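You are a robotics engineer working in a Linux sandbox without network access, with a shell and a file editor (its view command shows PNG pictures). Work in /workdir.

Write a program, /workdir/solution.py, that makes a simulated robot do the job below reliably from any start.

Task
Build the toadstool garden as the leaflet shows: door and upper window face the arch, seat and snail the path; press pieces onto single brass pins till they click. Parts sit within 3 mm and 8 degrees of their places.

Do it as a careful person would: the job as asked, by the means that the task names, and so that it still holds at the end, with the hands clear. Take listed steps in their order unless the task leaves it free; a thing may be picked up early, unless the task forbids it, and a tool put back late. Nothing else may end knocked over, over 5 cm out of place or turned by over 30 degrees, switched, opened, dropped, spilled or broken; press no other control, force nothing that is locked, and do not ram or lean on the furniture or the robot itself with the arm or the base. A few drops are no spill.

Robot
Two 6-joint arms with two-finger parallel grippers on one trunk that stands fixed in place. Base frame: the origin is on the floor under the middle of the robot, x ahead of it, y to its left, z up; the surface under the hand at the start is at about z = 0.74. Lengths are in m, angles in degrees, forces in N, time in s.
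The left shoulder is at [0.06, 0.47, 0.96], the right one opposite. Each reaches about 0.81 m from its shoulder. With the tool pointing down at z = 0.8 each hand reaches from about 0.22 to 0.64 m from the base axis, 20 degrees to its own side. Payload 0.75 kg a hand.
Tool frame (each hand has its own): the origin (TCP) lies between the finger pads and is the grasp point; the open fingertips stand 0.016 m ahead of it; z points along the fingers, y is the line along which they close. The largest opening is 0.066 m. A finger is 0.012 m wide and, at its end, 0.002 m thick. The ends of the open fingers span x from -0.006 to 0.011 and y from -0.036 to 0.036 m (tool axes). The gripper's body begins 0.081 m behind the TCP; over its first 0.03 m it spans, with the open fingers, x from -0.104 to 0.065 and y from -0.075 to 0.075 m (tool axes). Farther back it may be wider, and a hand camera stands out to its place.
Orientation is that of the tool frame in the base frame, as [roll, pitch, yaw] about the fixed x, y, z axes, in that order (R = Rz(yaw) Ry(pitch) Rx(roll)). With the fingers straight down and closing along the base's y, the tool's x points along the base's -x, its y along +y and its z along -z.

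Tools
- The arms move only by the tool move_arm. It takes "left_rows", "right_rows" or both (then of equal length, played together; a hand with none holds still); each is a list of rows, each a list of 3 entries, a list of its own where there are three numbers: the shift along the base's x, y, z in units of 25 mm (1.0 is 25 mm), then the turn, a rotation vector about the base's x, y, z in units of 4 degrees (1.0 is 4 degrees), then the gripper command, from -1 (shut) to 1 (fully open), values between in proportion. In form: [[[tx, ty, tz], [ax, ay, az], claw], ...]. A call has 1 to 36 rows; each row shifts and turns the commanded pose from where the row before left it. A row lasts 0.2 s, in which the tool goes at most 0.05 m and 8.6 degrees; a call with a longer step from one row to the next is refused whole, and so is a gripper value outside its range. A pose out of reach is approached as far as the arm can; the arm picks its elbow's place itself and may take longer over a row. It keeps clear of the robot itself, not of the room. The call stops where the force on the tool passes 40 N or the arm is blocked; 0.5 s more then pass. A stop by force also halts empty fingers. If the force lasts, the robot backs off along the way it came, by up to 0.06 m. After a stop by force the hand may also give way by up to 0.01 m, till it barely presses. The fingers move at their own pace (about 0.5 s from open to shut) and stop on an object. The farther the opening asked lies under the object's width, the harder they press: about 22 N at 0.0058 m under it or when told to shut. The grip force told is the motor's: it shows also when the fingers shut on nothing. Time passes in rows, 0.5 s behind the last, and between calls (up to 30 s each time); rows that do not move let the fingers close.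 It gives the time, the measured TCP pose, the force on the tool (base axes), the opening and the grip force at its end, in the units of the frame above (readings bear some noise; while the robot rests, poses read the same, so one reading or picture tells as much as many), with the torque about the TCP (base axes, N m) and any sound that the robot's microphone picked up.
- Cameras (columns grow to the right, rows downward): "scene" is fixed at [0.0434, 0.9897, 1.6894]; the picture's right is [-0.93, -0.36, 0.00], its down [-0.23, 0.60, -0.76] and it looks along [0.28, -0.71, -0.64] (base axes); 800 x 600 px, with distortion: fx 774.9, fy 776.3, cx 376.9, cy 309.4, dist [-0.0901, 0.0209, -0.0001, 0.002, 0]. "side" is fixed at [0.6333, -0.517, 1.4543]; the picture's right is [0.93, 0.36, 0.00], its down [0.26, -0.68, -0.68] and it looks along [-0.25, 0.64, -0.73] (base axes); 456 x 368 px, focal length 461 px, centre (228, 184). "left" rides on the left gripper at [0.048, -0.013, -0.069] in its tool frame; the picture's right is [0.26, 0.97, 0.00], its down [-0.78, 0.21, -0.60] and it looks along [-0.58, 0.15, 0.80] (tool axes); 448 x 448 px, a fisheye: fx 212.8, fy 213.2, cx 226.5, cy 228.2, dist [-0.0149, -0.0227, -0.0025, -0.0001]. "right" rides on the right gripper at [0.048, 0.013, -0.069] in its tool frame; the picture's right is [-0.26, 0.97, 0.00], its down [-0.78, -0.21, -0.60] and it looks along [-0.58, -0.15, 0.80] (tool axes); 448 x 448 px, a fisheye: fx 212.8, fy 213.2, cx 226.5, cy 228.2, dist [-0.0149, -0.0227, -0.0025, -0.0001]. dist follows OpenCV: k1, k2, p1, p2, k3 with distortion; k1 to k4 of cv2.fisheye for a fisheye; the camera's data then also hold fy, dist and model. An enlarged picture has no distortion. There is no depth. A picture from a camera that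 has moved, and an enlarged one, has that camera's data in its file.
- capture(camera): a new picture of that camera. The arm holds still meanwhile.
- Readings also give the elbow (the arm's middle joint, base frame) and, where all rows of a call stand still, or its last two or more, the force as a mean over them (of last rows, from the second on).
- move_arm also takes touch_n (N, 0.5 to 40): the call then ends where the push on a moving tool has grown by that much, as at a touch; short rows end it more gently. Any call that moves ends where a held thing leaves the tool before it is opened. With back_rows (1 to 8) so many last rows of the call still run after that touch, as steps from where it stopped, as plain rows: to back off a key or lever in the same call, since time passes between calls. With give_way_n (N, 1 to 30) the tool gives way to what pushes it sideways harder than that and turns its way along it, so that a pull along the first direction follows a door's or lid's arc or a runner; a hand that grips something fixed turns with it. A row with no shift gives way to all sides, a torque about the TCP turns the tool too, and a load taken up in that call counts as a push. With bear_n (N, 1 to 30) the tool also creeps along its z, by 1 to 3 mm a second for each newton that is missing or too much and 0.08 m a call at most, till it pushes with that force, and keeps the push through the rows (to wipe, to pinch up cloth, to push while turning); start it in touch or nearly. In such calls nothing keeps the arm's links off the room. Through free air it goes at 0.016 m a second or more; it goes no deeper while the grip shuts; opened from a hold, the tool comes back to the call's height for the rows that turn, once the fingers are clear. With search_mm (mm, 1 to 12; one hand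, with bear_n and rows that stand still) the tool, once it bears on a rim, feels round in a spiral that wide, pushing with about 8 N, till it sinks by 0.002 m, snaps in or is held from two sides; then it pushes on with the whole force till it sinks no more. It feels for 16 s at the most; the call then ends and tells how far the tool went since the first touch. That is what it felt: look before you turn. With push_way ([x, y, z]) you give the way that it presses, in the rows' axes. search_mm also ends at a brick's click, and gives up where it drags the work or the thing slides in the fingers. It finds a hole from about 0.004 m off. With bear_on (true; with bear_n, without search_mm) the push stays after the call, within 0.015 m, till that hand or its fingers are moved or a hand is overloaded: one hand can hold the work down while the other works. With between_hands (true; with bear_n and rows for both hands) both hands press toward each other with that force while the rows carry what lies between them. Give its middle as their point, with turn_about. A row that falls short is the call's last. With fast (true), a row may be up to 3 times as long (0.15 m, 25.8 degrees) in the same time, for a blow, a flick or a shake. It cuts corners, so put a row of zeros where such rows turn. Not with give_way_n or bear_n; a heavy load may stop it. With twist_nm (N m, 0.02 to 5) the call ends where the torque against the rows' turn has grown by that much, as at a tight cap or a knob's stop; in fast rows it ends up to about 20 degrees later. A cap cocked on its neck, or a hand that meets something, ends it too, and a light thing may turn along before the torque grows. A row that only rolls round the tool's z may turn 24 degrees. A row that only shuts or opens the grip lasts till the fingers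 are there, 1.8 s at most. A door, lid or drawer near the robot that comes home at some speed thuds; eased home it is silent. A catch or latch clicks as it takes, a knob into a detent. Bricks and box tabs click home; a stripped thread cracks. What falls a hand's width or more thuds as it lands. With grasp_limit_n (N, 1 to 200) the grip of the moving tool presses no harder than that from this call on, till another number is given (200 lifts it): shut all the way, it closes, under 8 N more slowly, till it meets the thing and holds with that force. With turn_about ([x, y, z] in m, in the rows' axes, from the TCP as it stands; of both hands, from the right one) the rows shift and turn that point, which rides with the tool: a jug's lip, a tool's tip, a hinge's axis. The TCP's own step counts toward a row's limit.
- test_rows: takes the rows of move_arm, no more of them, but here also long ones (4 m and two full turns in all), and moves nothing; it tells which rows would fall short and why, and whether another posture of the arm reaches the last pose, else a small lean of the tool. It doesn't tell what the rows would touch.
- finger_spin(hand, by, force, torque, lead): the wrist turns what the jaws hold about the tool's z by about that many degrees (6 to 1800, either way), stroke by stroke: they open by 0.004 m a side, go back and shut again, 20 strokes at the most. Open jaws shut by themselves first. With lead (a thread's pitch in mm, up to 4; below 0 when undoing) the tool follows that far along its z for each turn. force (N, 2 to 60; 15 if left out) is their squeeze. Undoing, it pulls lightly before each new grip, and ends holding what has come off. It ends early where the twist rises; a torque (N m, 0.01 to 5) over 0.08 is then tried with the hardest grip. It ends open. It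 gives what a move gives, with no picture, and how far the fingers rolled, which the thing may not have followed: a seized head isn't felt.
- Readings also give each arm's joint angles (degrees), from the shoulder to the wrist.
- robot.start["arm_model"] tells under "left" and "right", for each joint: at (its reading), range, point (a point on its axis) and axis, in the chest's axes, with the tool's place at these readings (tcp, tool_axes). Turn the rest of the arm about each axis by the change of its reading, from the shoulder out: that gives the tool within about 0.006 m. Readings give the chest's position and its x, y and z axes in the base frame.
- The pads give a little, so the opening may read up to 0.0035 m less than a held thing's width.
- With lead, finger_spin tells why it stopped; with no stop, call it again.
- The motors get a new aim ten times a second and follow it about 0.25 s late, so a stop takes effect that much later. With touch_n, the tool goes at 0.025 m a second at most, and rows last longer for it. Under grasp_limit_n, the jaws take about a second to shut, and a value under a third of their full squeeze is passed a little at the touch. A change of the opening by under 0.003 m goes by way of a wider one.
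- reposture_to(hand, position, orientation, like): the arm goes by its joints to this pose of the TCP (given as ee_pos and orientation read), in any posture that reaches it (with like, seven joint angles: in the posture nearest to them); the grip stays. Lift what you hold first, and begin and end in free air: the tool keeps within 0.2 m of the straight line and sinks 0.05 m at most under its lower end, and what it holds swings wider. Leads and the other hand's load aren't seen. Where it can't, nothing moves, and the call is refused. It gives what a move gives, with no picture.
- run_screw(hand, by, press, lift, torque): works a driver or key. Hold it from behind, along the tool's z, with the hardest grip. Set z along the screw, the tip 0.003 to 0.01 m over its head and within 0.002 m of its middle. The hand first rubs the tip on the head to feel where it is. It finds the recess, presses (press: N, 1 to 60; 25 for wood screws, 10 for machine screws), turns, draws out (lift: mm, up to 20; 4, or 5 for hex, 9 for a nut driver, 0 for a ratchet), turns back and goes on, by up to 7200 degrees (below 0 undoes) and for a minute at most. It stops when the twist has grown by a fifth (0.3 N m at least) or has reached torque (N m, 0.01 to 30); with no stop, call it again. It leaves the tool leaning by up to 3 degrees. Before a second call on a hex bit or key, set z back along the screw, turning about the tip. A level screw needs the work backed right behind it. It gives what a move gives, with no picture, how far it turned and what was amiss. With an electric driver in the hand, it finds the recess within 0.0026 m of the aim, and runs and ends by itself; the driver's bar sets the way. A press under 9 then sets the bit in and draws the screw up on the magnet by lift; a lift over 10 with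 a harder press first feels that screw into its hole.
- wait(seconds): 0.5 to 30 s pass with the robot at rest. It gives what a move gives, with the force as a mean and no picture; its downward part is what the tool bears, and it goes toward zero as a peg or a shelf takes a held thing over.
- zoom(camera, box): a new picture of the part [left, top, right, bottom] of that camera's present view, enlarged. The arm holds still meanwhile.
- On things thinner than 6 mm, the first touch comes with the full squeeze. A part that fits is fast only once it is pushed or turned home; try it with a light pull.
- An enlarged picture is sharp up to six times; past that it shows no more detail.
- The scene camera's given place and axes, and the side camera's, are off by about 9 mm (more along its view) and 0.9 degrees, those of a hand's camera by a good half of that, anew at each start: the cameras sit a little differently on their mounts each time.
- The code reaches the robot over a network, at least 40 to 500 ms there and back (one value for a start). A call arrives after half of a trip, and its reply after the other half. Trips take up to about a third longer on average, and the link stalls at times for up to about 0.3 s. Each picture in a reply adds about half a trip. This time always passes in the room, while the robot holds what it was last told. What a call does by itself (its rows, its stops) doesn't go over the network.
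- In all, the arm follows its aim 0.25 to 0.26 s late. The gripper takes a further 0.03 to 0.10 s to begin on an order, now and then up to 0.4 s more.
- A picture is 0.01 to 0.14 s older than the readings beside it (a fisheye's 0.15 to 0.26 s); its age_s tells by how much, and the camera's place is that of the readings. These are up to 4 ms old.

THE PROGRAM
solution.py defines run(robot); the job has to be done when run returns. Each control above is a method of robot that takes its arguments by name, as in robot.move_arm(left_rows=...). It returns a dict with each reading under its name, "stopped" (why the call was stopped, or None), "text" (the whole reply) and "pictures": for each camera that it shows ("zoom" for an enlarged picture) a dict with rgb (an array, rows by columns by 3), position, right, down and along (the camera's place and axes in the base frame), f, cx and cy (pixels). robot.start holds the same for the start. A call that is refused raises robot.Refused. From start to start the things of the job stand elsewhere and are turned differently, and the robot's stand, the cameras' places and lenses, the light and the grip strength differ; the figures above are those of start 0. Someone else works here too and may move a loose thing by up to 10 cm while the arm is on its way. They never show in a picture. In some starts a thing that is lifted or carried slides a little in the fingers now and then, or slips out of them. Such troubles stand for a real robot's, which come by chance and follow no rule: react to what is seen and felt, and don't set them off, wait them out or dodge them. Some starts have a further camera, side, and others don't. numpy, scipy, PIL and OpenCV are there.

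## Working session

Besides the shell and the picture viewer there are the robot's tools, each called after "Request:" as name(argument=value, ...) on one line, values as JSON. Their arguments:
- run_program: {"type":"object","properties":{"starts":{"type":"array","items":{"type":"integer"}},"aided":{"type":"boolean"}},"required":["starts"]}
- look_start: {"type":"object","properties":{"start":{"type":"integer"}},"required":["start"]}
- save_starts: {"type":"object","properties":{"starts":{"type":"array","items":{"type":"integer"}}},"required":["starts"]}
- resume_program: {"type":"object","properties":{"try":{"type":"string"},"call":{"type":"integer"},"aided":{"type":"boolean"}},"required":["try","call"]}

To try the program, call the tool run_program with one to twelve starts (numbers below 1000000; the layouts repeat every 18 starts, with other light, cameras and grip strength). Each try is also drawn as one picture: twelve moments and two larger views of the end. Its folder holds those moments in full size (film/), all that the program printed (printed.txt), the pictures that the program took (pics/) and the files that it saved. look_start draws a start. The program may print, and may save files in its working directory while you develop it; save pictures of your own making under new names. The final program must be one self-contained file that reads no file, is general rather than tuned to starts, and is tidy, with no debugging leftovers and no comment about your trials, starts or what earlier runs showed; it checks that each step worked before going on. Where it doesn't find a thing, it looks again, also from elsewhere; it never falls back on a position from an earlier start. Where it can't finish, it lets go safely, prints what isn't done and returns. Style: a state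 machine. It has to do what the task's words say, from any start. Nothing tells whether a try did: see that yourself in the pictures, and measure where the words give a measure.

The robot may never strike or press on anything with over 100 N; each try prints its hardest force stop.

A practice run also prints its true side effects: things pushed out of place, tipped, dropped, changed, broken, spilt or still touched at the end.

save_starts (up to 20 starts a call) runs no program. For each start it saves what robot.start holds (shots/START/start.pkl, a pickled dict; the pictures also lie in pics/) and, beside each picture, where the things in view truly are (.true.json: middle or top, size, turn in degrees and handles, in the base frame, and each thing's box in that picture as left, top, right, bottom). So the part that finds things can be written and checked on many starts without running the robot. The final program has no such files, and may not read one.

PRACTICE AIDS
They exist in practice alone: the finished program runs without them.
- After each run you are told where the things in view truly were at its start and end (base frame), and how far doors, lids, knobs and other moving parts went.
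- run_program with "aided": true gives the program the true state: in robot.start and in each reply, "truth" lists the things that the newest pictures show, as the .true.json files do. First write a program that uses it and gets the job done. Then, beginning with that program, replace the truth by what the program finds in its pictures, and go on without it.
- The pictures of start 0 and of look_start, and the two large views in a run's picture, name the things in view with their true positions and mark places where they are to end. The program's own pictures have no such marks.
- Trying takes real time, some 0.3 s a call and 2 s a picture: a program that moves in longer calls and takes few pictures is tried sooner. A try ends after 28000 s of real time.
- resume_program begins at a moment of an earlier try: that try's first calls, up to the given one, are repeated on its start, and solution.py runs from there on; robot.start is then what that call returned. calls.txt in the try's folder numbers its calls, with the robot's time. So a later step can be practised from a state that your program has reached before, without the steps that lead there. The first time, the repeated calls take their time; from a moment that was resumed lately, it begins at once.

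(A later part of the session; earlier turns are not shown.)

```bash
cd /workdir && sed -n '1984,$p' solution.py; echo ------; grep -n "#" solution.py | grep -v "# ----" | cut -c1-150; echo ------; grep -n -i "start [0-9]\|trial\|earlier run\|layout\|todo\|print(" solution.py
```

```text
        start, pads = self.holding(move.place, -1.2 * MM), apply(inv(self.held), PAD)
        way = apply(stood, pads) - apply(move.place, pads)
        for share in np.linspace(0, 1, int(norm(way) / (3 * MM)) + 1):
            arm.steer(pose(share * way) @ start, PAD, touching=True)
        arm.ease()
        move.place = pose(np.r_[(arm.tool[:2, 3] - start[:2, 3] - way[:2]), 0]) @ stood
        return self.release

    def release(self):
        """Opens the fingers as wide as there is room for and draws them straight up."""
        arm, move, room = self.arm, self.move, self.room()
        openings = [move.grasp.after.opening(margin) for margin in (7 * MM, 4.5 * MM, DROP_MARGIN)]
        self.held, move.piece.place = None, move.place
        move.piece.detours += 1
        self.loose.append(move.piece)
        arm.set_fingers(next((opening for opening in openings
                              if room.crowding(apply(arm.tool, hand_points(opening))) < 3), openings[-1]))
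        top = arm.within_reach(raised(arm.tool, self.headroom(move.place)))
        arm.slide(top)
        if move.slot:
            return self.check
        return self.survey if self.stale or not (move.piece.turn_seen or move.piece.fallen) else self.choose

    def check(self):
        """Makes sure that the piece has stayed in its place."""
        arm, move, kind = self.arm, self.move, self.move.piece.kind
        picture = arm.snap(apply(move.place, kind.core * 0.7), 26 * DEG)
        self.find_place(picture)
        freedom, others = SEATED * (1, 1, 1, 1, 1, 1 if kind.period else 0.001), self.neighbours(move.place)
        fit = max((fit_shape([picture], kind.shape, move.place @ upright(0, 0, 0, turn), freedom, (12, 6, 3, 2), others)
                   for turn in (0, math.pi)[:1 + (kind in REVERSIBLE)]), key=lambda fit: fit.support)
        fit = reconsider(picture, kind, fit, others)
        off = min((gap(place, fit.place) for place in alike(kind, move.place)), key=norm)
        home = arm.clicked if kind.clicks else norm(off[:2]) < 3 * MM and off[2] < 3 * MM and norm(off[3:]) < 6 * DEG
        if fit.support < 0.25 or not home:
            move.piece.place = upright(*fit.place[:2, 3], move.place[2, 3], yaw_of(fit.place))
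            raise Trouble("the " + kind.name + " has not stayed in its place")
        return self.check_facing if kind in STOREYS else self.tick_off

    def check_facing(self):
        """Looks at a storey from as near the arch's side as the arm gets, for its door and windows."""
        piece = self.move.piece
        turn = wrap(yaw_of(piece.place) + math.pi / 2 - self.arm.bearing(piece.core)) / DEG
        picture = self.look(piece.core, 0.2, 18, np.clip(turn, -100, 100), slant=42)
        _, found, missed = match_marks([picture] if picture else [], piece.kind, piece.place)
        scores = found - 0.6 * missed
        if scores[range(-2, 3)].max() < 0.85 * scores.max() - 2:
            piece.turn_seen = False
            raise Trouble("the " + piece.kind.name + " does not face the arch")
        return self.tick_off

    def tick_off(self):
        self.loose.remove(self.move.piece)
        self.built[self.move.slot] = self.move.own
        return self.choose

    # ---- states: troubles and the end

    def after(self, trouble):
        """The state that follows a trouble."""
        print("trouble:", trouble)
        self.troubles += 1
        self.stale = True
        if self.troubles > MOST_TROUBLES + 6:
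            return self.report
        if self.held is not None and self.arm.opening > EMPTY and self.troubles < MOST_TROUBLES + 3:
            return self.put_aside
        return self.let_go

    def let_go(self):
        """Opens shut fingers, after lowering what they hold as far as it safely goes."""
        arm, points, self.held = self.arm, self.hand_and_load(), None
        if arm.claw == claw_for(0) and arm.opening > EMPTY:
            arm.slide(raised(arm.tool, min(self.room().lift_needed(apply(arm.tool, points)) - PASSING_HEIGHT, 0)))
            arm.set_fingers(min(arm.opening + 2 * PICK_MARGIN, FULL_OPENING))
        if self.troubles > MOST_TROUBLES:
            return self.finish
        return self.survey if self.calibrated else self.start

    def holder(self, held):
        """A planner for the piece in the hand, if it lay there like this."""
        grasp = self.move.grasp
        return self.planner(self.move.piece, picks=[Move(0, replace(grasp, after=grasp.after.shifted(inv(held))))])

    def replan(self):
        """The piece has shifted in the fingers, or the base has moved: looks for a new way into the slot."""
        slot = self.move.slot
        self.replans += 1
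        if self.replans > 4:
            raise Trouble("the " + self.move.piece.kind.name + " does not stay put in the fingers")
        move = self.holder(self.held).direct(slot, self.base @ slot.place) if slot else Move()
        return self.carry if move.cost < 20 and self.begin(move) else self.put_aside

    def put_aside(self):
        """Finds a spot to stand the piece on, as nearly upright as the hand can hold it."""
        kind = self.move.piece.kind
        up = self.held[:3, :3] @ kind.posture_near(self.move.piece.place)[2, :3]
        askew = math.atan2(-up[0], -up[2]) - self.move.grasp.after.tilt
        for share in np.linspace(0, 1, 5):
            held = swung(self.held, -share * askew)
            move = self.holder(held).detour()
            if move.cost < math.inf:
                level = apply(move.place, kind.skin)[:, 2].min()
                move.place = kind.resting(move.place @ inv(held) @ self.held, level)
                self.begin(move)
                return self.carry
        raise Trouble("no spot was found for the " + kind.name)

    def inspect(self):
        """Makes sure from two sides that every piece is still in its place."""
        middle = apply(self.base, (0, 0, 0.04))
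        pictures = list(filter(None, (self.look(middle, 0.33, 26, turn, slant=40) for turn in (-30, 50))))
        self.relocate_base(pictures)
        if slot := self.vacated(pictures):
            raise Trouble("the " + slot.kind.name + " has left its place")
        return self.finish

    def finish(self):
        self.go(self.arm.parked)
        return self.report

    def report(self):
        missing = [slot.kind.name for slot in LEAFLET if slot not in self.built]
        print("not in place: " + ", ".join(missing) if missing else "the garden is built")


def run(robot):
    job = Job(robot)
    state = job.start
    while state:
        try:
            state = state()
        except (Trouble, robot.Refused, ValueError, cv2.error) as trouble:
            state = job.after(trouble)
------
157:# The base's frame lies in the middle of the lawn, with y from the arch to the ring.
172:# Each colour in shade and in full light, as seen by a camera that shows the grass as GRASS.
201:    width: float                # at the pads
203:    skew: float = 0             # how far off these headings the hand may come
204:    rest: float = 0             # how much of that is left once the pads have turned the piece by shutting
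333:REVERSIBLE = (SNAIL, SEAT)      # these fit their pins the wrong way round too
365:PEDESTAL = 12   # with this added, a change of exposure scales a pixel's values alike
475:    points: np.ndarray      # in the shape's frame
547:    support: float = 0.0    # share of the outline that lies on fitting edges
548:    length: int = 0         # number of outline points in view
698:EASY_REACH, LONGEST_REACH = 0.588, 0.6      # from the shoulder to the wrist
699:JOINT_PLAY = np.array([0.26, 0.7, 0.46, 0.13, 0.13, 0.2]) * DEG     # friction lets a command lead its joint by this
700:JOINT_STIFFNESS = np.array([60, 255, 230, 40, 40, 10])             # N m per radian
702:LONGEST_URGE = 55 * MM      # a fine move that asks for more has lost track of the hand
704:PAD = np.array([4.2, 0, 10]) * MM   # the middle of the pads in the tool's frame
707:# A finger's sections: (z, inner y, outer y, least x, greatest x) in the tool's frame, shut.
1048:CORNER = np.array([0.1, -0.66])     # the maps of the table begin here
1201:    within_reach: bool = False      # known to be so even when the garden has grown
1249:    ((-24, 24), (-75, 75), (-72, -100)),     # rail
1250:    ((20, 65), (-32, 32), (-69, -100)),      # hand camera
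1251:    ((-110, -20), (-24, 24), (-92, -135)),   # housing on the other side
1357:FALLEN_TILTS = (*range(30, 60, 4), 70, 90, 110, *range(118, 150, 4))     # from a fallen piece's own axis
1359:PICK_MARGIN, DROP_MARGIN = 4.5 * MM, 2.5 * MM     # between the open fingers and the piece
1395:    before: Stance      # as the fingers come down
1396:    after: Stance       # once they have shut
1435:    own: np.ndarray = None      # the place on the base, if the move ends there
1548:# Calibration views: towards the shoulder, across, distance; then turn, slant, dip and roll in degrees.
1555:# Where to aim beside a pin, try after try.
1558:EMPTY = 1.5 * MM    # fingers that are nearer than this hold nothing
1576:        self.built = {}         # slot: the piece's pose on the base
1577:        self.arm = self.arms[0]     # the arm that is out; the other is parked
1578:        self.move = None        # the move under way
1579:        self.held = None        # the piece's pose in the tool's frame
1580:        self.planned = None     # the tool's pose in which the move is meant to end
1582:        self.fruitless = 0      # surveys since a piece was last picked up
1583:        self.stale = True       # things may have changed since the last survey
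------
705:TRIAL_SHIFTS = box(*[np.linspace(-1, 1, 13)] * 3)
901:            shifts = best + spread * TRIAL_SHIFTS
2044:        print("trouble:", trouble)
2107:        print("not in place: " + ", ".join(missing) if missing else "the garden is built")
```

Request:
run_program(starts=[138,139,140,141,142,143,144,145,146])

```text
start 138: the program ran to its end; ended at 1380 s after 1020 calls; force stops 1, the hardest at 47 N; side effects: none; picture: runs/036_start138/film.png
truly, at the start (base frame, m): garden base middle [0.512, -0.039, 0.753], turned -86.0 degrees; picket fence middle [0.687, -0.158, 0.755], turned 135.0 degrees; picket fence middle [0.519, -0.221, 0.755], turned -40.0 degrees; picket fence middle [0.57, -0.284, 0.755], turned -33.0 degrees; picket fence middle [0.355, -0.192, 0.755], turned -116.0 degrees; rose arch middle [0.569, -0.214, 0.768], turned -82.0 degrees; blue garden seat middle [0.421, -0.29, 0.755], turned -148.0 degrees; orange snail middle [0.343, -0.271, 0.756], turned 111.0 degrees; battery tea light middle [0.425, 0.218, 0.757], turned -106.0 degrees; lower cottage storey middle [0.44, 0.142, 0.763], turned -81.0 degrees; upper cottage storey middle [0.539, 0.192, 0.767], turned -115.0 degrees; red cottage roof middle [0.643, 0.173, 0.771], turned -85.0 degrees; stone well middle [0.343, -0.117, 0.75], turned -141.0 degrees; tiny yellow toadstool middle [0.618, -0.207, 0.758], turned -145.0 degrees; tiny purple toadstool middle [0.416, -0.222, 0.758], turned -105.0 degrees; tiny orange toadstool middle [0.664, -0.049, 0.758], turned 140.0 degrees
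truly, at the end (base frame, m): garden base middle [0.511, -0.039, 0.753], turned -86.0 degrees; picket fence middle [0.468, 0.064, 0.773], turned -176.0 degrees; picket fence middle [0.437, 0.01, 0.773], turned 93.0 degrees; picket fence middle [0.484, -0.148, 0.773], turned -175.0 degrees; picket fence middle [0.444, -0.1, 0.773], turned 94.0 degrees; rose arch middle [0.441, -0.045, 0.786], turned -85.0 degrees; blue garden seat middle [0.481, -0.075, 0.773], turned -175.0 degrees; orange snail middle [0.536, -0.134, 0.774], turned -87.0 degrees; battery tea light middle [0.543, -0.038, 0.775], turned -134.0 degrees; lower cottage storey middle [0.542, -0.037, 0.781], turned -86.0 degrees; upper cottage storey middle [0.542, -0.037, 0.824], turned -86.0 degrees; red cottage roof middle [0.542, -0.037, 0.872], turned -127.0 degrees; stone well middle [0.483, -0.115, 0.768], turned -94.0 degrees; tiny yellow toadstool middle [0.516, 0.033, 0.776], turned -125.0 degrees; tiny purple toadstool middle [0.47, 0.028, 0.776], turned -1.0 degrees; tiny orange toadstool middle [0.523, -0.094, 0.776], turned -171.0 degrees
trouble: the fence has not stayed in its place
trouble: the arm was stopped: stopped in row 1 (right hand): the force on the tool passed its limit at 47 N (the readings are from after the stop); the commanded pose is now the measured one
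trouble: the arm was stopped: stopped in row 9 (left hand): the held thing left the tool; the commanded pose is now the measured one
the garden is built

start 139: the program ran to its end; ended at 1095 s after 768 calls; force stops 0; side effects: none; picture: runs/036_start139/film.png
truly, at the start (base frame, m): garden base middle [0.479, -0.103, 0.753], turned -90.0 degrees; picket fence middle [0.516, -0.335, 0.755], turned -52.0 degrees; picket fence middle [0.355, -0.292, 0.755], turned -130.0 degrees; picket fence middle [0.621, -0.01, 0.755], turned 50.0 degrees; picket fence middle [0.623, -0.151, 0.755], turned 107.0 degrees; rose arch middle [0.616, -0.267, 0.768], turned -106.0 degrees; blue garden seat middle [0.756, -0.342, 0.755], turned -6.0 degrees; orange snail middle [0.611, -0.354, 0.756], turned -20.0 degrees; battery tea light middle [0.338, 0.018, 0.757], turned 7.0 degrees; lower cottage storey middle [0.405, 0.097, 0.763], turned -75.0 degrees; upper cottage storey middle [0.485, 0.142, 0.767], turned -110.0 degrees; red cottage roof middle [0.582, 0.112, 0.771], turned -90.0 degrees; stone well middle [0.298, -0.333, 0.75], turned 117.0 degrees; tiny yellow toadstool middle [0.278, -0.054, 0.758], turned -95.0 degrees; tiny purple toadstool middle [0.462, -0.305, 0.758], turned -178.0 degrees; tiny orange toadstool middle [0.278, -0.147, 0.758], turned -57.0 degrees
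truly, at the end (base frame, m): garden base middle [0.478, -0.103, 0.753], turned -90.0 degrees; picket fence middle [0.408, -0.158, 0.773], turned 90.0 degrees; picket fence middle [0.407, -0.048, 0.773], turned -91.0 degrees; picket fence middle [0.442, 0.003, 0.773], turned 2.0 degrees; picket fence middle [0.443, -0.209, 0.773], turned -180.0 degrees; rose arch middle [0.407, -0.103, 0.786], turned -90.0 degrees; blue garden seat middle [0.445, -0.136, 0.773], turned 180.0 degrees; orange snail middle [0.495, -0.199, 0.774], turned -90.0 degrees; battery tea light middle [0.51, -0.103, 0.775], turned -7.0 degrees; lower cottage storey middle [0.51, -0.102, 0.781], turned -91.0 degrees; upper cottage storey middle [0.509, -0.103, 0.824], turned -90.0 degrees; red cottage roof middle [0.51, -0.102, 0.872], turned -136.0 degrees; stone well middle [0.445, -0.176, 0.768], turned -178.0 degrees; tiny yellow toadstool middle [0.488, -0.031, 0.776], turned 151.0 degrees; tiny purple toadstool middle [0.442, -0.033, 0.776], turned -120.0 degrees; tiny orange toadstool middle [0.487, -0.158, 0.776], turned 97.0 degrees
the garden is built

start 140: the program ran to its end; ended at 1047 s after 819 calls; force stops 0; side effects: none; picture: runs/036_start140/film.png
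truly, at the start (base frame, m): garden base middle [0.482, -0.088, 0.753], turned -90.0 degrees; picket fence middle [0.309, -0.157, 0.755], turned 32.0 degrees; picket fence middle [0.291, -0.359, 0.755], turned -83.0 degrees; picket fence middle [0.327, -0.225, 0.755], turned 164.0 degrees; picket fence middle [0.576, -0.327, 0.755], turned 103.0 degrees; rose arch middle [0.52, -0.254, 0.768], turned -53.0 degrees; blue garden seat middle [0.448, -0.258, 0.755], turned 84.0 degrees; orange snail middle [0.621, -0.096, 0.756], turned -125.0 degrees; battery tea light middle [0.373, -0.292, 0.757], turned -99.0 degrees; lower cottage storey middle [0.318, 0.158, 0.763], turned 153.0 degrees; upper cottage storey middle [0.468, 0.104, 0.767], turned -108.0 degrees; red cottage roof middle [0.619, 0.131, 0.771], turned -90.0 degrees; stone well middle [0.628, -0.148, 0.75], turned 74.0 degrees; tiny yellow toadstool middle [0.607, -0.233, 0.758], turned -94.0 degrees; tiny purple toadstool middle [0.296, -0.105, 0.758], turned -156.0 degrees; tiny orange toadstool middle [0.289, -0.299, 0.758], turned 145.0 degrees
truly, at the end (base frame, m): garden base middle [0.482, -0.088, 0.753], turned -90.0 degrees; picket fence middle [0.411, -0.143, 0.773], turned 89.0 degrees; picket fence middle [0.446, 0.018, 0.773], turned 0.0 degrees; picket fence middle [0.445, -0.194, 0.773], turned -180.0 degrees; picket fence middle [0.411, -0.033, 0.773], turned 90.0 degrees; rose arch middle [0.411, -0.088, 0.786], turned 90.0 degrees; blue garden seat middle [0.449, -0.121, 0.773], turned -179.0 degrees; orange snail middle [0.499, -0.184, 0.774], turned -90.0 degrees; battery tea light middle [0.513, -0.087, 0.775], turned -24.0 degrees; lower cottage storey middle [0.513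, -0.088, 0.781], turned -90.0 degrees; upper cottage storey middle [0.513, -0.088, 0.824], turned -89.0 degrees; red cottage roof middle [0.514, -0.088, 0.872], turned -133.0 degrees; stone well middle [0.448, -0.161, 0.768], turned -53.0 degrees; tiny yellow toadstool middle [0.491, -0.016, 0.776], turned -85.0 degrees; tiny purple toadstool middle [0.445, -0.018, 0.776], turned 153.0 degrees; tiny orange toadstool middle [0.49, -0.143, 0.776], turned -34.0 degrees
trouble: the seat is not where it was
the garden is built

start 141: the program ran to its end; ended at 991 s after 748 calls; force stops 0; side effects: none; picture: runs/036_start141/film.png
truly, at the start (base frame, m): garden base middle [0.479, 0.022, 0.753], turned -91.0 degrees; picket fence middle [0.575, -0.24, 0.755], turned 113.0 degrees; picket fence middle [0.62, -0.138, 0.755], turned -90.0 degrees; picket fence middle [0.341, 0.011, 0.755], turned 44.0 degrees; picket fence middle [0.295, -0.126, 0.755], turned 90.0 degrees; rose arch middle [0.513, -0.151, 0.768], turned -78.0 degrees; blue garden seat middle [0.334, -0.151, 0.755], turned -69.0 degrees; orange snail middle [0.433, -0.138, 0.756], turned -174.0 degrees; battery tea light middle [0.322, 0.169, 0.757], turned -87.0 degrees; lower cottage storey middle [0.407, 0.197, 0.763], turned -75.0 degrees; upper cottage storey middle [0.474, 0.274, 0.767], turned -101.0 degrees; red cottage roof middle [0.626, 0.228, 0.771], turned -87.0 degrees; stone well middle [0.525, -0.228, 0.75], turned 145.0 degrees; tiny yellow toadstool middle [0.646, -0.199, 0.758], turned 83.0 degrees; tiny purple toadstool middle [0.578, -0.156, 0.758], turned -84.0 degrees; tiny orange toadstool middle [0.424, -0.193, 0.758], turned 169.0 degrees
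truly, at the end (base frame, m): garden base middle [0.479, 0.022, 0.753], turned -91.0 degrees; picket fence middle [0.408, 0.078, 0.773], turned 89.0 degrees; picket fence middle [0.444, 0.128, 0.773], turned 0.0 degrees; picket fence middle [0.407, -0.033, 0.773], turned 90.0 degrees; picket fence middle [0.442, -0.084, 0.773], turned -1.0 degrees; rose arch middle [0.407, 0.023, 0.786], turned -91.0 degrees; blue garden seat middle [0.445, -0.011, 0.773], turned 180.0 degrees; orange snail middle [0.494, -0.075, 0.774], turned -91.0 degrees; battery tea light middle [0.511, 0.021, 0.775], turned -43.0 degrees; lower cottage storey middle [0.511, 0.022, 0.781], turned -91.0 degrees; upper cottage storey middle [0.511, 0.022, 0.824], turned -90.0 degrees; red cottage roof middle [0.51, 0.022, 0.872], turned -102.0 degrees; stone well middle [0.444, -0.051, 0.768], turned -132.0 degrees; tiny yellow toadstool middle [0.489, 0.094, 0.776], turned -176.0 degrees; tiny purple toadstool middle [0.443, 0.092, 0.776], turned -105.0 degrees; tiny orange toadstool middle [0.486, -0.033, 0.776], turned 169.0 degrees
the garden is built

start 142: the program ran to its end; ended at 1185 s after 900 calls; force stops 1, the hardest at 40 N; side effects: none; picture: runs/036_start142/film.png
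truly, at the start (base frame, m): garden base middle [0.491, 0.017, 0.753], turned -90.0 degrees; picket fence middle [0.332, -0.107, 0.755], turned 147.0 degrees; picket fence middle [0.344, -0.178, 0.755], turned 60.0 degrees; picket fence middle [0.266, -0.149, 0.755], turned 102.0 degrees; picket fence middle [0.692, -0.232, 0.755], turned 81.0 degrees; rose arch middle [0.54, -0.154, 0.768], turned -57.0 degrees; blue garden seat middle [0.626, 0.117, 0.755], turned -66.0 degrees; orange snail middle [0.439, -0.217, 0.756], turned 93.0 degrees; battery tea light middle [0.356, 0.109, 0.757], turned 70.0 degrees; lower cottage storey middle [0.405, 0.212, 0.763], turned -77.0 degrees; upper cottage storey middle [0.485, 0.242, 0.767], turned -110.0 degrees; red cottage roof middle [0.589, 0.236, 0.771], turned -88.0 degrees; stone well middle [0.642, -0.101, 0.75], turned 138.0 degrees; tiny yellow toadstool middle [0.412, -0.15, 0.758], turned -176.0 degrees; tiny purple toadstool middle [0.372, -0.252, 0.758], turned 11.0 degrees; tiny orange toadstool middle [0.591, -0.183, 0.758], turned 101.0 degrees
truly, at the end (base frame, m): garden base middle [0.491, 0.017, 0.753], turned -90.0 degrees; picket fence middle [0.42, -0.038, 0.773], turned -90.0 degrees; picket fence middle [0.455, -0.089, 0.773], turned 1.0 degrees; picket fence middle [0.42, 0.072, 0.773], turned 90.0 degrees; picket fence middle [0.455, 0.123, 0.773], turned 0.0 degrees; rose arch middle [0.42, 0.017, 0.786], turned -90.0 degrees; blue garden seat middle [0.458, -0.016, 0.773], turned -180.0 degrees; orange snail middle [0.508, -0.08, 0.774], turned -90.0 degrees; battery tea light middle [0.523, 0.017, 0.775], turned 42.0 degrees; lower cottage storey middle [0.523, 0.017, 0.781],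 turned -90.0 degrees; upper cottage storey middle [0.524, 0.017, 0.824], turned -89.0 degrees; red cottage roof middle [0.524, 0.017, 0.872], turned -133.0 degrees; stone well middle [0.457, -0.056, 0.768], turned 179.0 degrees; tiny yellow toadstool middle [0.501, 0.089, 0.776], turned 106.0 degrees; tiny purple toadstool middle [0.455, 0.087, 0.776], turned 45.0 degrees; tiny orange toadstool middle [0.499, -0.038, 0.776], turned 168.0 degrees
trouble: the arm was stopped: stopped in row 1 (right hand): the force on the tool passed its limit at 40 N (the readings are from after the stop); the commanded pose is now the measured one
trouble: the upper storey is not where it was
the garden is built

start 143: the program ran to its end; ended at 1239 s after 751 calls; force stops 0; side effects: none; picture: runs/036_start143/film.png
truly, at the start (base frame, m): garden base middle [0.482, 0.112, 0.753], turned -90.0 degrees; picket fence middle [0.391, -0.103, 0.755], turned -113.0 degrees; picket fence middle [0.616, -0.095, 0.755], turned -97.0 degrees; picket fence middle [0.626, 0.116, 0.755], turned -68.0 degrees; picket fence middle [0.562, -0.123, 0.755], turned 97.0 degrees; rose arch middle [0.506, -0.078, 0.768], turned -65.0 degrees; blue garden seat middle [0.348, 0.0, 0.755], turned -141.0 degrees; orange snail middle [0.671, -0.144, 0.756], turned -138.0 degrees; battery tea light middle [0.331, 0.066, 0.757], turned -99.0 degrees; lower cottage storey middle [0.43, 0.329, 0.763], turned -69.0 degrees; upper cottage storey middle [0.319, 0.264, 0.767], turned 168.0 degrees; red cottage roof middle [0.59, 0.333, 0.771], turned -90.0 degrees; stone well middle [0.455, -0.063, 0.75], turned 134.0 degrees; tiny yellow toadstool middle [0.309, -0.06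, 0.758], turned -6.0 degrees; tiny purple toadstool middle [0.344, 0.13, 0.758], turned -17.0 degrees; tiny orange toadstool middle [0.274, 0.11, 0.758], turned 15.0 degrees
truly, at the end (base frame, m): garden base middle [0.482, 0.112, 0.753], turned -90.0 degrees; picket fence middle [0.411, 0.057, 0.773], turned -90.0 degrees; picket fence middle [0.446, 0.218, 0.773], turned 0.0 degrees; picket fence middle [0.411, 0.167, 0.773], turned -91.0 degrees; picket fence middle [0.445, 0.006, 0.773], turned 0.0 degrees; rose arch middle [0.41, 0.112, 0.786], turned -91.0 degrees; blue garden seat middle [0.449, 0.079, 0.773], turned 179.0 degrees; orange snail middle [0.499, 0.016, 0.774], turned -90.0 degrees; battery tea light middle [0.513, 0.113, 0.775], turned -39.0 degrees; lower cottage storey middle [0.515, 0.112, 0.781], turned -90.0 degrees; upper cottage storey middle [0.514, 0.112, 0.824], turned -90.0 degrees; red cottage roof middle [0.514, 0.112, 0.872], turned -119.0 degrees; stone well middle [0.448, 0.039, 0.768], turned 144.0 degrees; tiny yellow toadstool middle [0.492, 0.184, 0.776], turned 24.0 degrees; tiny purple toadstool middle [0.446, 0.182, 0.776], turned -29.0 degrees; tiny orange toadstool middle [0.49, 0.057, 0.776], turned 108.0 degrees
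the garden is built

start 144: the program ran to its end; ended at 731 s after 313 calls; force stops 0; side effects: none; picture: runs/036_start144/film.png
truly, at the start (base frame, m): garden base middle [0.483, 0.11, 0.753], turned -89.0 degrees; picket fence middle [0.615, 0.215, 0.755], turned -56.0 degrees; picket fence middle [0.584, -0.132, 0.755], turned 158.0 degrees; picket fence middle [0.453, -0.077, 0.755], turned 178.0 degrees; picket fence middle [0.448, -0.121, 0.755], turned -8.0 degrees; rose arch middle [0.514, -0.063, 0.768], turned -60.0 degrees; blue garden seat middle [0.572, -0.052, 0.755], turned 84.0 degrees; orange snail middle [0.338, 0.153, 0.756], turned 91.0 degrees; battery tea light middle [0.309, 0.095, 0.757], turned -41.0 degrees; lower cottage storey middle [0.397, 0.291, 0.763], turned 96.0 degrees; upper cottage storey middle [0.486, 0.342, 0.767], turned -116.0 degrees; red cottage roof middle [0.608, 0.333, 0.771], turned 93.0 degrees; stone well middle [0.646, -0.138, 0.75], turned -21.0 degrees; tiny yellow toadstool middle [0.359, 0.001, 0.758], turned -83.0 degrees; tiny purple toadstool middle [0.3, -0.093, 0.758], turned -153.0 degrees; tiny orange toadstool middle [0.309, 0.033, 0.758], turned 163.0 degrees
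truly, at the end (base frame, m): garden base middle [0.483, 0.11, 0.753], turned -89.0 degrees; picket fence middle [0.615, 0.215, 0.755], turned -56.0 degrees; picket fence middle [0.584, -0.132, 0.755], turned 158.0 degrees; picket fence middle [0.453, -0.077, 0.755], turned 178.0 degrees; picket fence middle [0.448, -0.121, 0.755], turned -8.0 degrees; rose arch middle [0.514, -0.063, 0.768], turned -60.0 degrees; blue garden seat middle [0.572, -0.052, 0.755], turned 84.0 degrees; orange snail middle [0.338, 0.153, 0.756], turned 91.0 degrees; battery tea light middle [0.309, 0.095, 0.757], turned -41.0 degrees; lower cottage storey middle [0.397, 0.291, 0.763], turned 96.0 degrees; upper cottage storey middle [0.486, 0.342, 0.767], turned -116.0 degrees; red cottage roof middle [0.608, 0.333, 0.771], turned 93.0 degrees; stone well middle [0.646, -0.138, 0.75], turned -21.0 degrees; tiny yellow toadstool middle [0.359, 0.001, 0.758], turned -83.0 degrees; tiny purple toadstool middle [0.3, -0.093, 0.758], turned -153.0 degrees; tiny orange toadstool middle [0.309, 0.033, 0.758], turned 163.0 degrees
trouble: the garden base was not found
trouble: the garden base was not found
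trouble: the garden base was not found
trouble: the garden base was not found
trouble: the garden base was not found
trouble: the garden base was not found
trouble: the garden base was not found
trouble: the garden base was not found
trouble: the garden base was not found
trouble: the garden base was not found
trouble: the garden base was not found
trouble: the garden base was not found
trouble: the garden base was not found
not in place: fence, fence, fence, fence, arch, snail, seat, lamp, well, orange toadstool, purple toadstool, yellow toadstool, tea light, tree, tree, lower storey, upper storey, roof, small cap

start 145: the program ran to its end; ended at 1286 s after 1017 calls; force stops 0; side effects: none; picture: runs/036_start145/film.png
truly, at the start (base frame, m): garden base middle [0.482, 0.062, 0.753], turned -90.0 degrees; picket fence middle [0.612, -0.186, 0.755], turned 32.0 degrees; picket fence middle [0.368, -0.159, 0.755], turned 65.0 degrees; picket fence middle [0.321, 0.099, 0.755], turned 147.0 degrees; picket fence middle [0.491, -0.184, 0.755], turned -113.0 degrees; rose arch middle [0.522, -0.112, 0.768], turned -78.0 degrees; blue garden seat middle [0.636, -0.058, 0.755], turned 136.0 degrees; orange snail middle [0.626, -0.006, 0.756], turned 87.0 degrees; battery tea light middle [0.282, 0.33, 0.757], turned 86.0 degrees; lower cottage storey middle [0.351, 0.264, 0.763], turned 9.0 degrees; upper cottage storey middle [0.468, 0.259, 0.767], turned -89.0 degrees; red cottage roof middle [0.595, 0.271, 0.771], turned -101.0 degrees; stone well middle [0.294, -0.187, 0.75], turned 145.0 degrees; tiny yellow toadstool middle [0.423, -0.139, 0.758], turned -74.0 degrees; tiny purple toadstool middle [0.337, -0.013, 0.758],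 turned 152.0 degrees; tiny orange toadstool middle [0.36, -0.084, 0.758], turned -124.0 degrees
truly, at the end (base frame, m): garden base middle [0.482, 0.062, 0.753], turned -90.0 degrees; picket fence middle [0.411, 0.007, 0.773], turned 90.0 degrees; picket fence middle [0.445, -0.044, 0.773], turned 0.0 degrees; picket fence middle [0.446, 0.168, 0.773], turned 180.0 degrees; picket fence middle [0.411, 0.117, 0.773], turned -90.0 degrees; rose arch middle [0.411, 0.063, 0.786], turned -91.0 degrees; blue garden seat middle [0.449, 0.03, 0.773], turned 180.0 degrees; orange snail middle [0.499, -0.034, 0.774], turned -90.0 degrees; battery tea light middle [0.514, 0.062, 0.775], turned -10.0 degrees; lower cottage storey middle [0.513, 0.062, 0.781], turned -89.0 degrees; upper cottage storey middle [0.513, 0.062, 0.824], turned -90.0 degrees; red cottage roof middle [0.512, 0.062, 0.872], turned -148.0 degrees; stone well middle [0.448, -0.011, 0.768], turned 105.0 degrees; tiny yellow toadstool middle [0.492, 0.134, 0.776], turned -158.0 degrees; tiny purple toadstool middle [0.446, 0.132, 0.776], turned 173.0 degrees; tiny orange toadstool middle [0.49, 0.007, 0.776], turned -82.0 degrees
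trouble: the fingers missed the snail
trouble: the fingers missed the snail
trouble: the fingers missed the snail
trouble: the fingers missed the snail
the garden is built

start 146: the program ran to its end; ended at 1094 s after 807 calls; force stops 0; side effects: none; picture: runs/036_start146/film.png
truly, at the start (base frame, m): garden base middle [0.487, 0.069, 0.753], turned -87.0 degrees; picket fence middle [0.611, -0.115, 0.755], turned 32.0 degrees; picket fence middle [0.692, -0.188, 0.755], turned -119.0 degrees; picket fence middle [0.418, -0.118, 0.755], turned 102.0 degrees; picket fence middle [0.509, -0.144, 0.755], turned 151.0 degrees; rose arch middle [0.62, -0.005, 0.768], turned -72.0 degrees; blue garden seat middle [0.602, -0.176, 0.755], turned -98.0 degrees; orange snail middle [0.27, 0.028, 0.756], turned -107.0 degrees; battery tea light middle [0.321, -0.079, 0.757], turned 168.0 degrees; lower cottage storey middle [0.404, 0.257, 0.763], turned -78.0 degrees; upper cottage storey middle [0.485, 0.292, 0.767], turned -110.0 degrees; red cottage roof middle [0.582, 0.262, 0.771], turned -90.0 degrees; stone well middle [0.429, -0.211, 0.75], turned -57.0 degrees; tiny yellow toadstool middle [0.344, 0.134, 0.758], turned 47.0 degrees; tiny purple toadstool middle [0.494, -0.196, 0.758], turned -137.0 degrees; tiny orange toadstool middle [0.347, -0.005, 0.758], turned 41.0 degrees
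truly, at the end (base frame, m): garden base middle [0.486, 0.069, 0.753], turned -87.0 degrees; picket fence middle [0.413, 0.12, 0.773], turned 93.0 degrees; picket fence middle [0.446, 0.173, 0.773], turned 3.0 degrees; picket fence middle [0.418, 0.01, 0.773], turned 92.0 degrees; picket fence middle [0.455, -0.039, 0.773], turned -177.0 degrees; rose arch middle [0.415, 0.066, 0.786], turned 93.0 degrees; blue garden seat middle [0.455, 0.034, 0.773], turned -178.0 degrees; orange snail middle [0.508, -0.026, 0.774], turned -87.0 degrees; battery tea light middle [0.518, 0.071, 0.775], turned -176.0 degrees; lower cottage storey middle [0.519, 0.07, 0.781], turned -88.0 degrees; upper cottage storey middle [0.518, 0.07, 0.824], turned -87.0 degrees; red cottage roof middle [0.518, 0.071, 0.872], turned -118.0 degrees; stone well middle [0.456, -0.006, 0.768], turned -43.0 degrees; tiny yellow toadstool middle [0.493, 0.141, 0.776], turned 76.0 degrees; tiny purple toadstool middle [0.447, 0.137, 0.776], turned -166.0 degrees; tiny orange toadstool middle [0.497, 0.014, 0.776], turned 73.0 degrees
the garden is built
```

```bash
cd /workdir; ls runs/036_start144/pics | head -20; cat /tmp/sheet.py; cat dev/unaided.py | head -60; sed -n '/^def green_patches/,/^def /p' solution.py
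```

```text
000_left.json
000_left.png
000_right.json
000_right.png
000_scene.json
000_scene.png
000_side.json
000_side.png
005_zoom.json
005_zoom.png
009_zoom.json
009_zoom.png
013_zoom.json
013_zoom.png
015_zoom.json
015_zoom.png
019_zoom.json
019_zoom.png
023_zoom.json
023_zoom.png
import sys,cv2,numpy as np
d=sys.argv[1]; ims=[]
for n in sys.argv[2:]:
    im=cv2.resize(cv2.imread(f'{d}/pics/{int(n):03d}_zoom.png'),(370,370),interpolation=cv2.INTER_AREA)[::-1,::-1].copy(); cv2.putText(im,n,(3,14),0,0.5,(0,255,255),1); ims.append(im)
while len(ims)%4: ims.append(ims[0]*0)
cv2.imwrite('/workdir/dev/v.png',np.vstack([np.hstack(ims[i:i+4]) for i in range(0,len(ims),4)]))
"""pictures of an unaided run, with the calibration of a dev run on the same start"""
from rv import *
import json
def upic(r,d,n,side,opening):
    a=r.A[side]; J=json.load(open(f'{d}/pics/{n:03d}_zoom.json')); J['rgb']=cv2.imread(f'{d}/pics/{n:03d}_zoom.png')[...,::-1]
    cam=pose(J['position'],Rotation.from_matrix(np.array([J[k] for k in('right','down','along')]).T).as_matrix())
    tool=a.forward(a.solve(cam@inv(a.told_mount))+a.offsets)
    return Picture(J,tool@a.mount,a.gain,[Solid('black',apply(inv(a.mount),p*MM)/MM) for p in finger_points(opening)]),tool
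def overlay(p,kind,places,size=448):
    sc=3; im=cv2.resize((255*np.clip(p.rgb/240,0,1)**0.8).astype(np.uint8),None,fx=sc,fy=sc,interpolation=cv2.INTER_CUBIC)
    for pl,c in zip(places,((0,255,255),(255,0,255),(255,255,0))):
        for q in ((trace(p,kind.shape,pl,spacing=4).pixels+.5)*sc).astype(int): cv2.circle(im,tuple(q.tolist()),2,c,-1)
    c=(p.project(apply(places[0],(0,0,kind.height/2)))*sc).astype(int); h=330; c=np.clip(c,h,448*sc-h)
    return cv2.resize(im[c[1]-h:c[1]+h,c[0]-h:c[0]+h],(size,size),interpolation=cv2.INTER_AREA)[::-1,::-1].copy()
if __name__=='__main__':
    r=Run(29,108); d='/workdir/runs/028_start108'; ims=[]; held=None
    for n,sp in ((484,(1.5,.4,1.5,2,3,3)),(486,(1,.3,1,1,2,1)),(500,(1,.3,1,1,3,1))):
        p,tool=upic(r,d,n,'left',0.026); tilt=math.atan2(-tool[2,0],-tool[2,2])/DEG
        if held is None: held=inv(hand_at(np.array([0,0,.024]),0,round(tilt,-1)))
        place=tool@held; fit=fit_held(p,ORANGE,tool,place,sp,[]); s=find_slipped(p,ORANGE,tool,held,[])
        pad=lambda h:h@pose((0,0,.024))
        print(n,tilt,fit.support,fit.length,six(gap(pad(held),pad(inv(tool)@fit.place))),'slipped',s.support,s.length,six(gap(pad(held),pad(inv(tool)@s.place))), 'foot', apply(inv(r.base),fit.place[:3,3])/MM)
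        ims.append(overlay(p,ORANGE,[place,fit.place,s.place])); held=inv(tool)@fit.place
    show(ims,3)
def green_patches(picture, height):
    """Rough poses of the base: the green patches of about its size, the largest first."""
    green = cv2.morphologyEx(greenish(picture.rgb).astype(np.uint8), cv2.MORPH_OPEN, np.ones((3, 3)))
    borders = cv2.findContours(green, cv2.RETR_EXTERNAL, cv2.CHAIN_APPROX_SIMPLE)[0]
    for border in sorted(borders, key=cv2.contourArea, reverse=True)[:3]:
        flat = picture.onto_level(border[:, 0], height)[:, :2]
        middle, sides, angle = cv2.minAreaRect(flat.astype(np.float32))
        if 0.06 < min(sides) and 0.12 < max(sides) < 0.4:
            yield upright(*middle, height, (angle if sides[0] > sides[1] else angle + 90) * DEG)


class Lawn:
    """A map of the grass, made from one picture of the whole base."""

    CELL = 0.35 * MM

    def __init__(self, picture, base):
        self.texture, self.mask = self.flatten(picture, base)[:2]
        self.keypoints = self.describe(self.texture, self.mask)

    def spots(self, cells, border=0.0):
        flat = np.asarray(cells, float) * self.CELL - LAWN_SIZE / 2 - border
        return np.c_[flat, np.zeros(len(flat))]

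    def flatten(self, picture, base, border=0.0):
        """The grain of the grass seen from straight above, and where there is grass."""
        size = ((LAWN_SIZE + 2 * border) / self.CELL).astype(int)
        warp = picture.homography(base @ pose(self.spots([(0, 0)], border)[0]), self.CELL)
        flat = cv2.warpPerspective(picture.rgb, warp, tuple(size), flags=cv2.WARP_INVERSE_MAP | cv2.INTER_CUBIC)
        mask = cv2.morphologyEx(greenish(flat).astype(np.uint8), cv2.MORPH_CLOSE, np.ones((3, 3)))
        mask = cv2.erode(mask, np.ones((5, 5))).astype(np.float32)
        grain = cv2.GaussianBlur(np.log(np.maximum(flat[..., 0] + flat[..., 1], 0) + 8), (0, 0), 1.0)
        shade = cv2.GaussianBlur(grain * mask, (0, 0), 7) / (cv2.GaussianBlur(mask, (0, 0), 7) + 1e-3)
        return (grain - shade) * mask, mask, warp

    @staticmethod
    def describe(texture, mask):
        grey = np.clip(128 + 600 * texture, 0, 255).astype(np.uint8)
        sift = cv2.SIFT_create(2500, contrastThreshold=0.02)
        keypoints, descriptors = sift.detectAndCompute(grey, mask.astype(np.uint8))
        return np.float32([keypoint.pt for keypoint in keypoints]), descriptors

    def match_keypoints(self, picture, base):
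        texture, mask, warp = self.flatten(picture, base, 0.06)
        cells, descriptors = self.describe(texture, mask)
        if len(cells) < 12:
            return None
        pairs = np.array([(best.queryIdx, best.trainIdx)
                          for best, second in cv2.BFMatcher().knnMatch(descriptors, self.keypoints[1], 2)
                          if best.distance < 0.8 * second.distance])
        if len(pairs) < 12:
            return None
        here, there = cells[pairs[:, 0]], self.keypoints[0][pairs[:, 1]]
        agree = cv2.findHomography(here, there, cv2.RANSAC, 3)[1].ravel() > 0
        if agree.sum() < 12:
            return None
        return self.spots(there[agree]), cv2.perspectiveTransform(here[None, agree], warp)[0]

    def match_patches(self, picture, base, span):
        texture, mask, warp = self.flatten(picture, base)
        half, edge = 12, 12 + span
        usable = np.minimum(cv2.blur(mask, (2 * half,) * 2), cv2.blur(self.mask, (2 * half,) * 2)) > 0.9
        here, there = [], []
        for y, x in np.argwhere(usable[edge:-edge:20, edge:-edge:20]) * 20 + edge:
            scores = cv2.matchTemplate(self.texture[y - edge:y + edge + 1, x - edge:x + edge + 1],
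                                       texture[y - half:y + half + 1, x - half:x + half + 1], cv2.TM_CCOEFF_NORMED)
            _, peak, _, (i, j) = cv2.minMaxLoc(scores)
            if peak > 0.6 and 0 < i < 2 * span and 0 < j < 2 * span:
                low, high = scores[[j, j - 1], [i - 1, i]], scores[[j, j + 1], [i + 1, i]]
                here.append((x, y))
                there.append((x + i - span, y + j - span) + (low - high) / (2 * (low + high - 2 * peak) - 1e-9))
        if len(here) < 12:
            return None
        return self.spots(there), cv2.perspectiveTransform(np.float64([here]), warp)[0]

    @staticmethod
    def solve(picture, base, matches, freedom):
        """The base's pose that puts the matched spots on their pixels, and how many agree with it."""
        spots, pixels = matches
        pivot = pose(spots.mean(0))
        place = prior = base @ pivot
        for width in (30, 10, 3, 1, 0.5, 0.3, 0.3):
            world = apply(place, spots - pivot[:3, 3])
            misses = pixels - picture.project(world)
            weights = np.repeat(1 / (width ** 2 + (misses ** 2).sum(1)), 2)
            slopes = picture.slopes(world, place[:3, 3]).reshape(-1, 6)
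            stiffness = slopes.T @ (slopes * weights[:, None]) + np.diag(freedom ** -2.0)
            pull = slopes.T @ (weights * misses.ravel()) + gap(place, prior) / freedom ** 2
            place = nudged(place, np.linalg.solve(stiffness, pull))
        return place @ inv(pivot), np.sum(norm(misses, axis=1) < 1)

    def locate(self, picture, base, freedom=FREE):
        """Pose of the base as this picture shows it, or None."""
        for rough in (False, True):
            if rough:
                matches = self.match_keypoints(picture, base)
                if matches is None:
                    return None
                base = self.solve(picture, base, matches, FREE)[0]
            place = base
            for span in (10, 4):
                matches = self.match_patches(picture, place, span)
                if matches is None:
                    break
                place, agreeing = self.solve(picture, place, matches, freedom)
                if agreeing < max(10, 0.6 * len(matches[0])):
                    break
            else:
                return place
        return None


# ---------------------------------------------------------------- the arms

JOINT_LOW = np.array([-120, -60, 2, -100, 8, -168]) * DEG
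JOINT_HIGH = np.array([120, 69.3, 150, 100, 122, 168]) * DEG
PARKED = np.array([5, -5, 95, 0, 85, 0]) * DEG
EASY_REACH, LONGEST_REACH = 0.588, 0.6      # from the shoulder to the wrist
JOINT_PLAY = np.array([0.26, 0.7, 0.46, 0.13, 0.13, 0.2]) * DEG     # friction lets a command lead its joint by this
JOINT_STIFFNESS = np.array([60, 255, 230, 40, 40, 10])             # N m per radian
DROOP_PER_METRE = np.array([0, 2.3, 2.4, 0, 0, 0]) * DEG
LONGEST_URGE = 55 * MM      # a fine move that asks for more has lost track of the hand
FULL_OPENING = 66 * MM
PAD = np.array([4.2, 0, 10]) * MM   # the middle of the pads in the tool's frame
TRIAL_SHIFTS = box(*[np.linspace(-1, 1, 13)] * 3)

# A finger's sections: (z, inner y, outer y, least x, greatest x) in the tool's frame, shut.
FINGER = [(16, 0.3, 1.5, -0.8, 9.3), (-33, 6, 24, -23, 24.5), (-42, 7, 26, -27, 29), (-72, 9, 26, -20, 20)]


def finger_points(opening):
```

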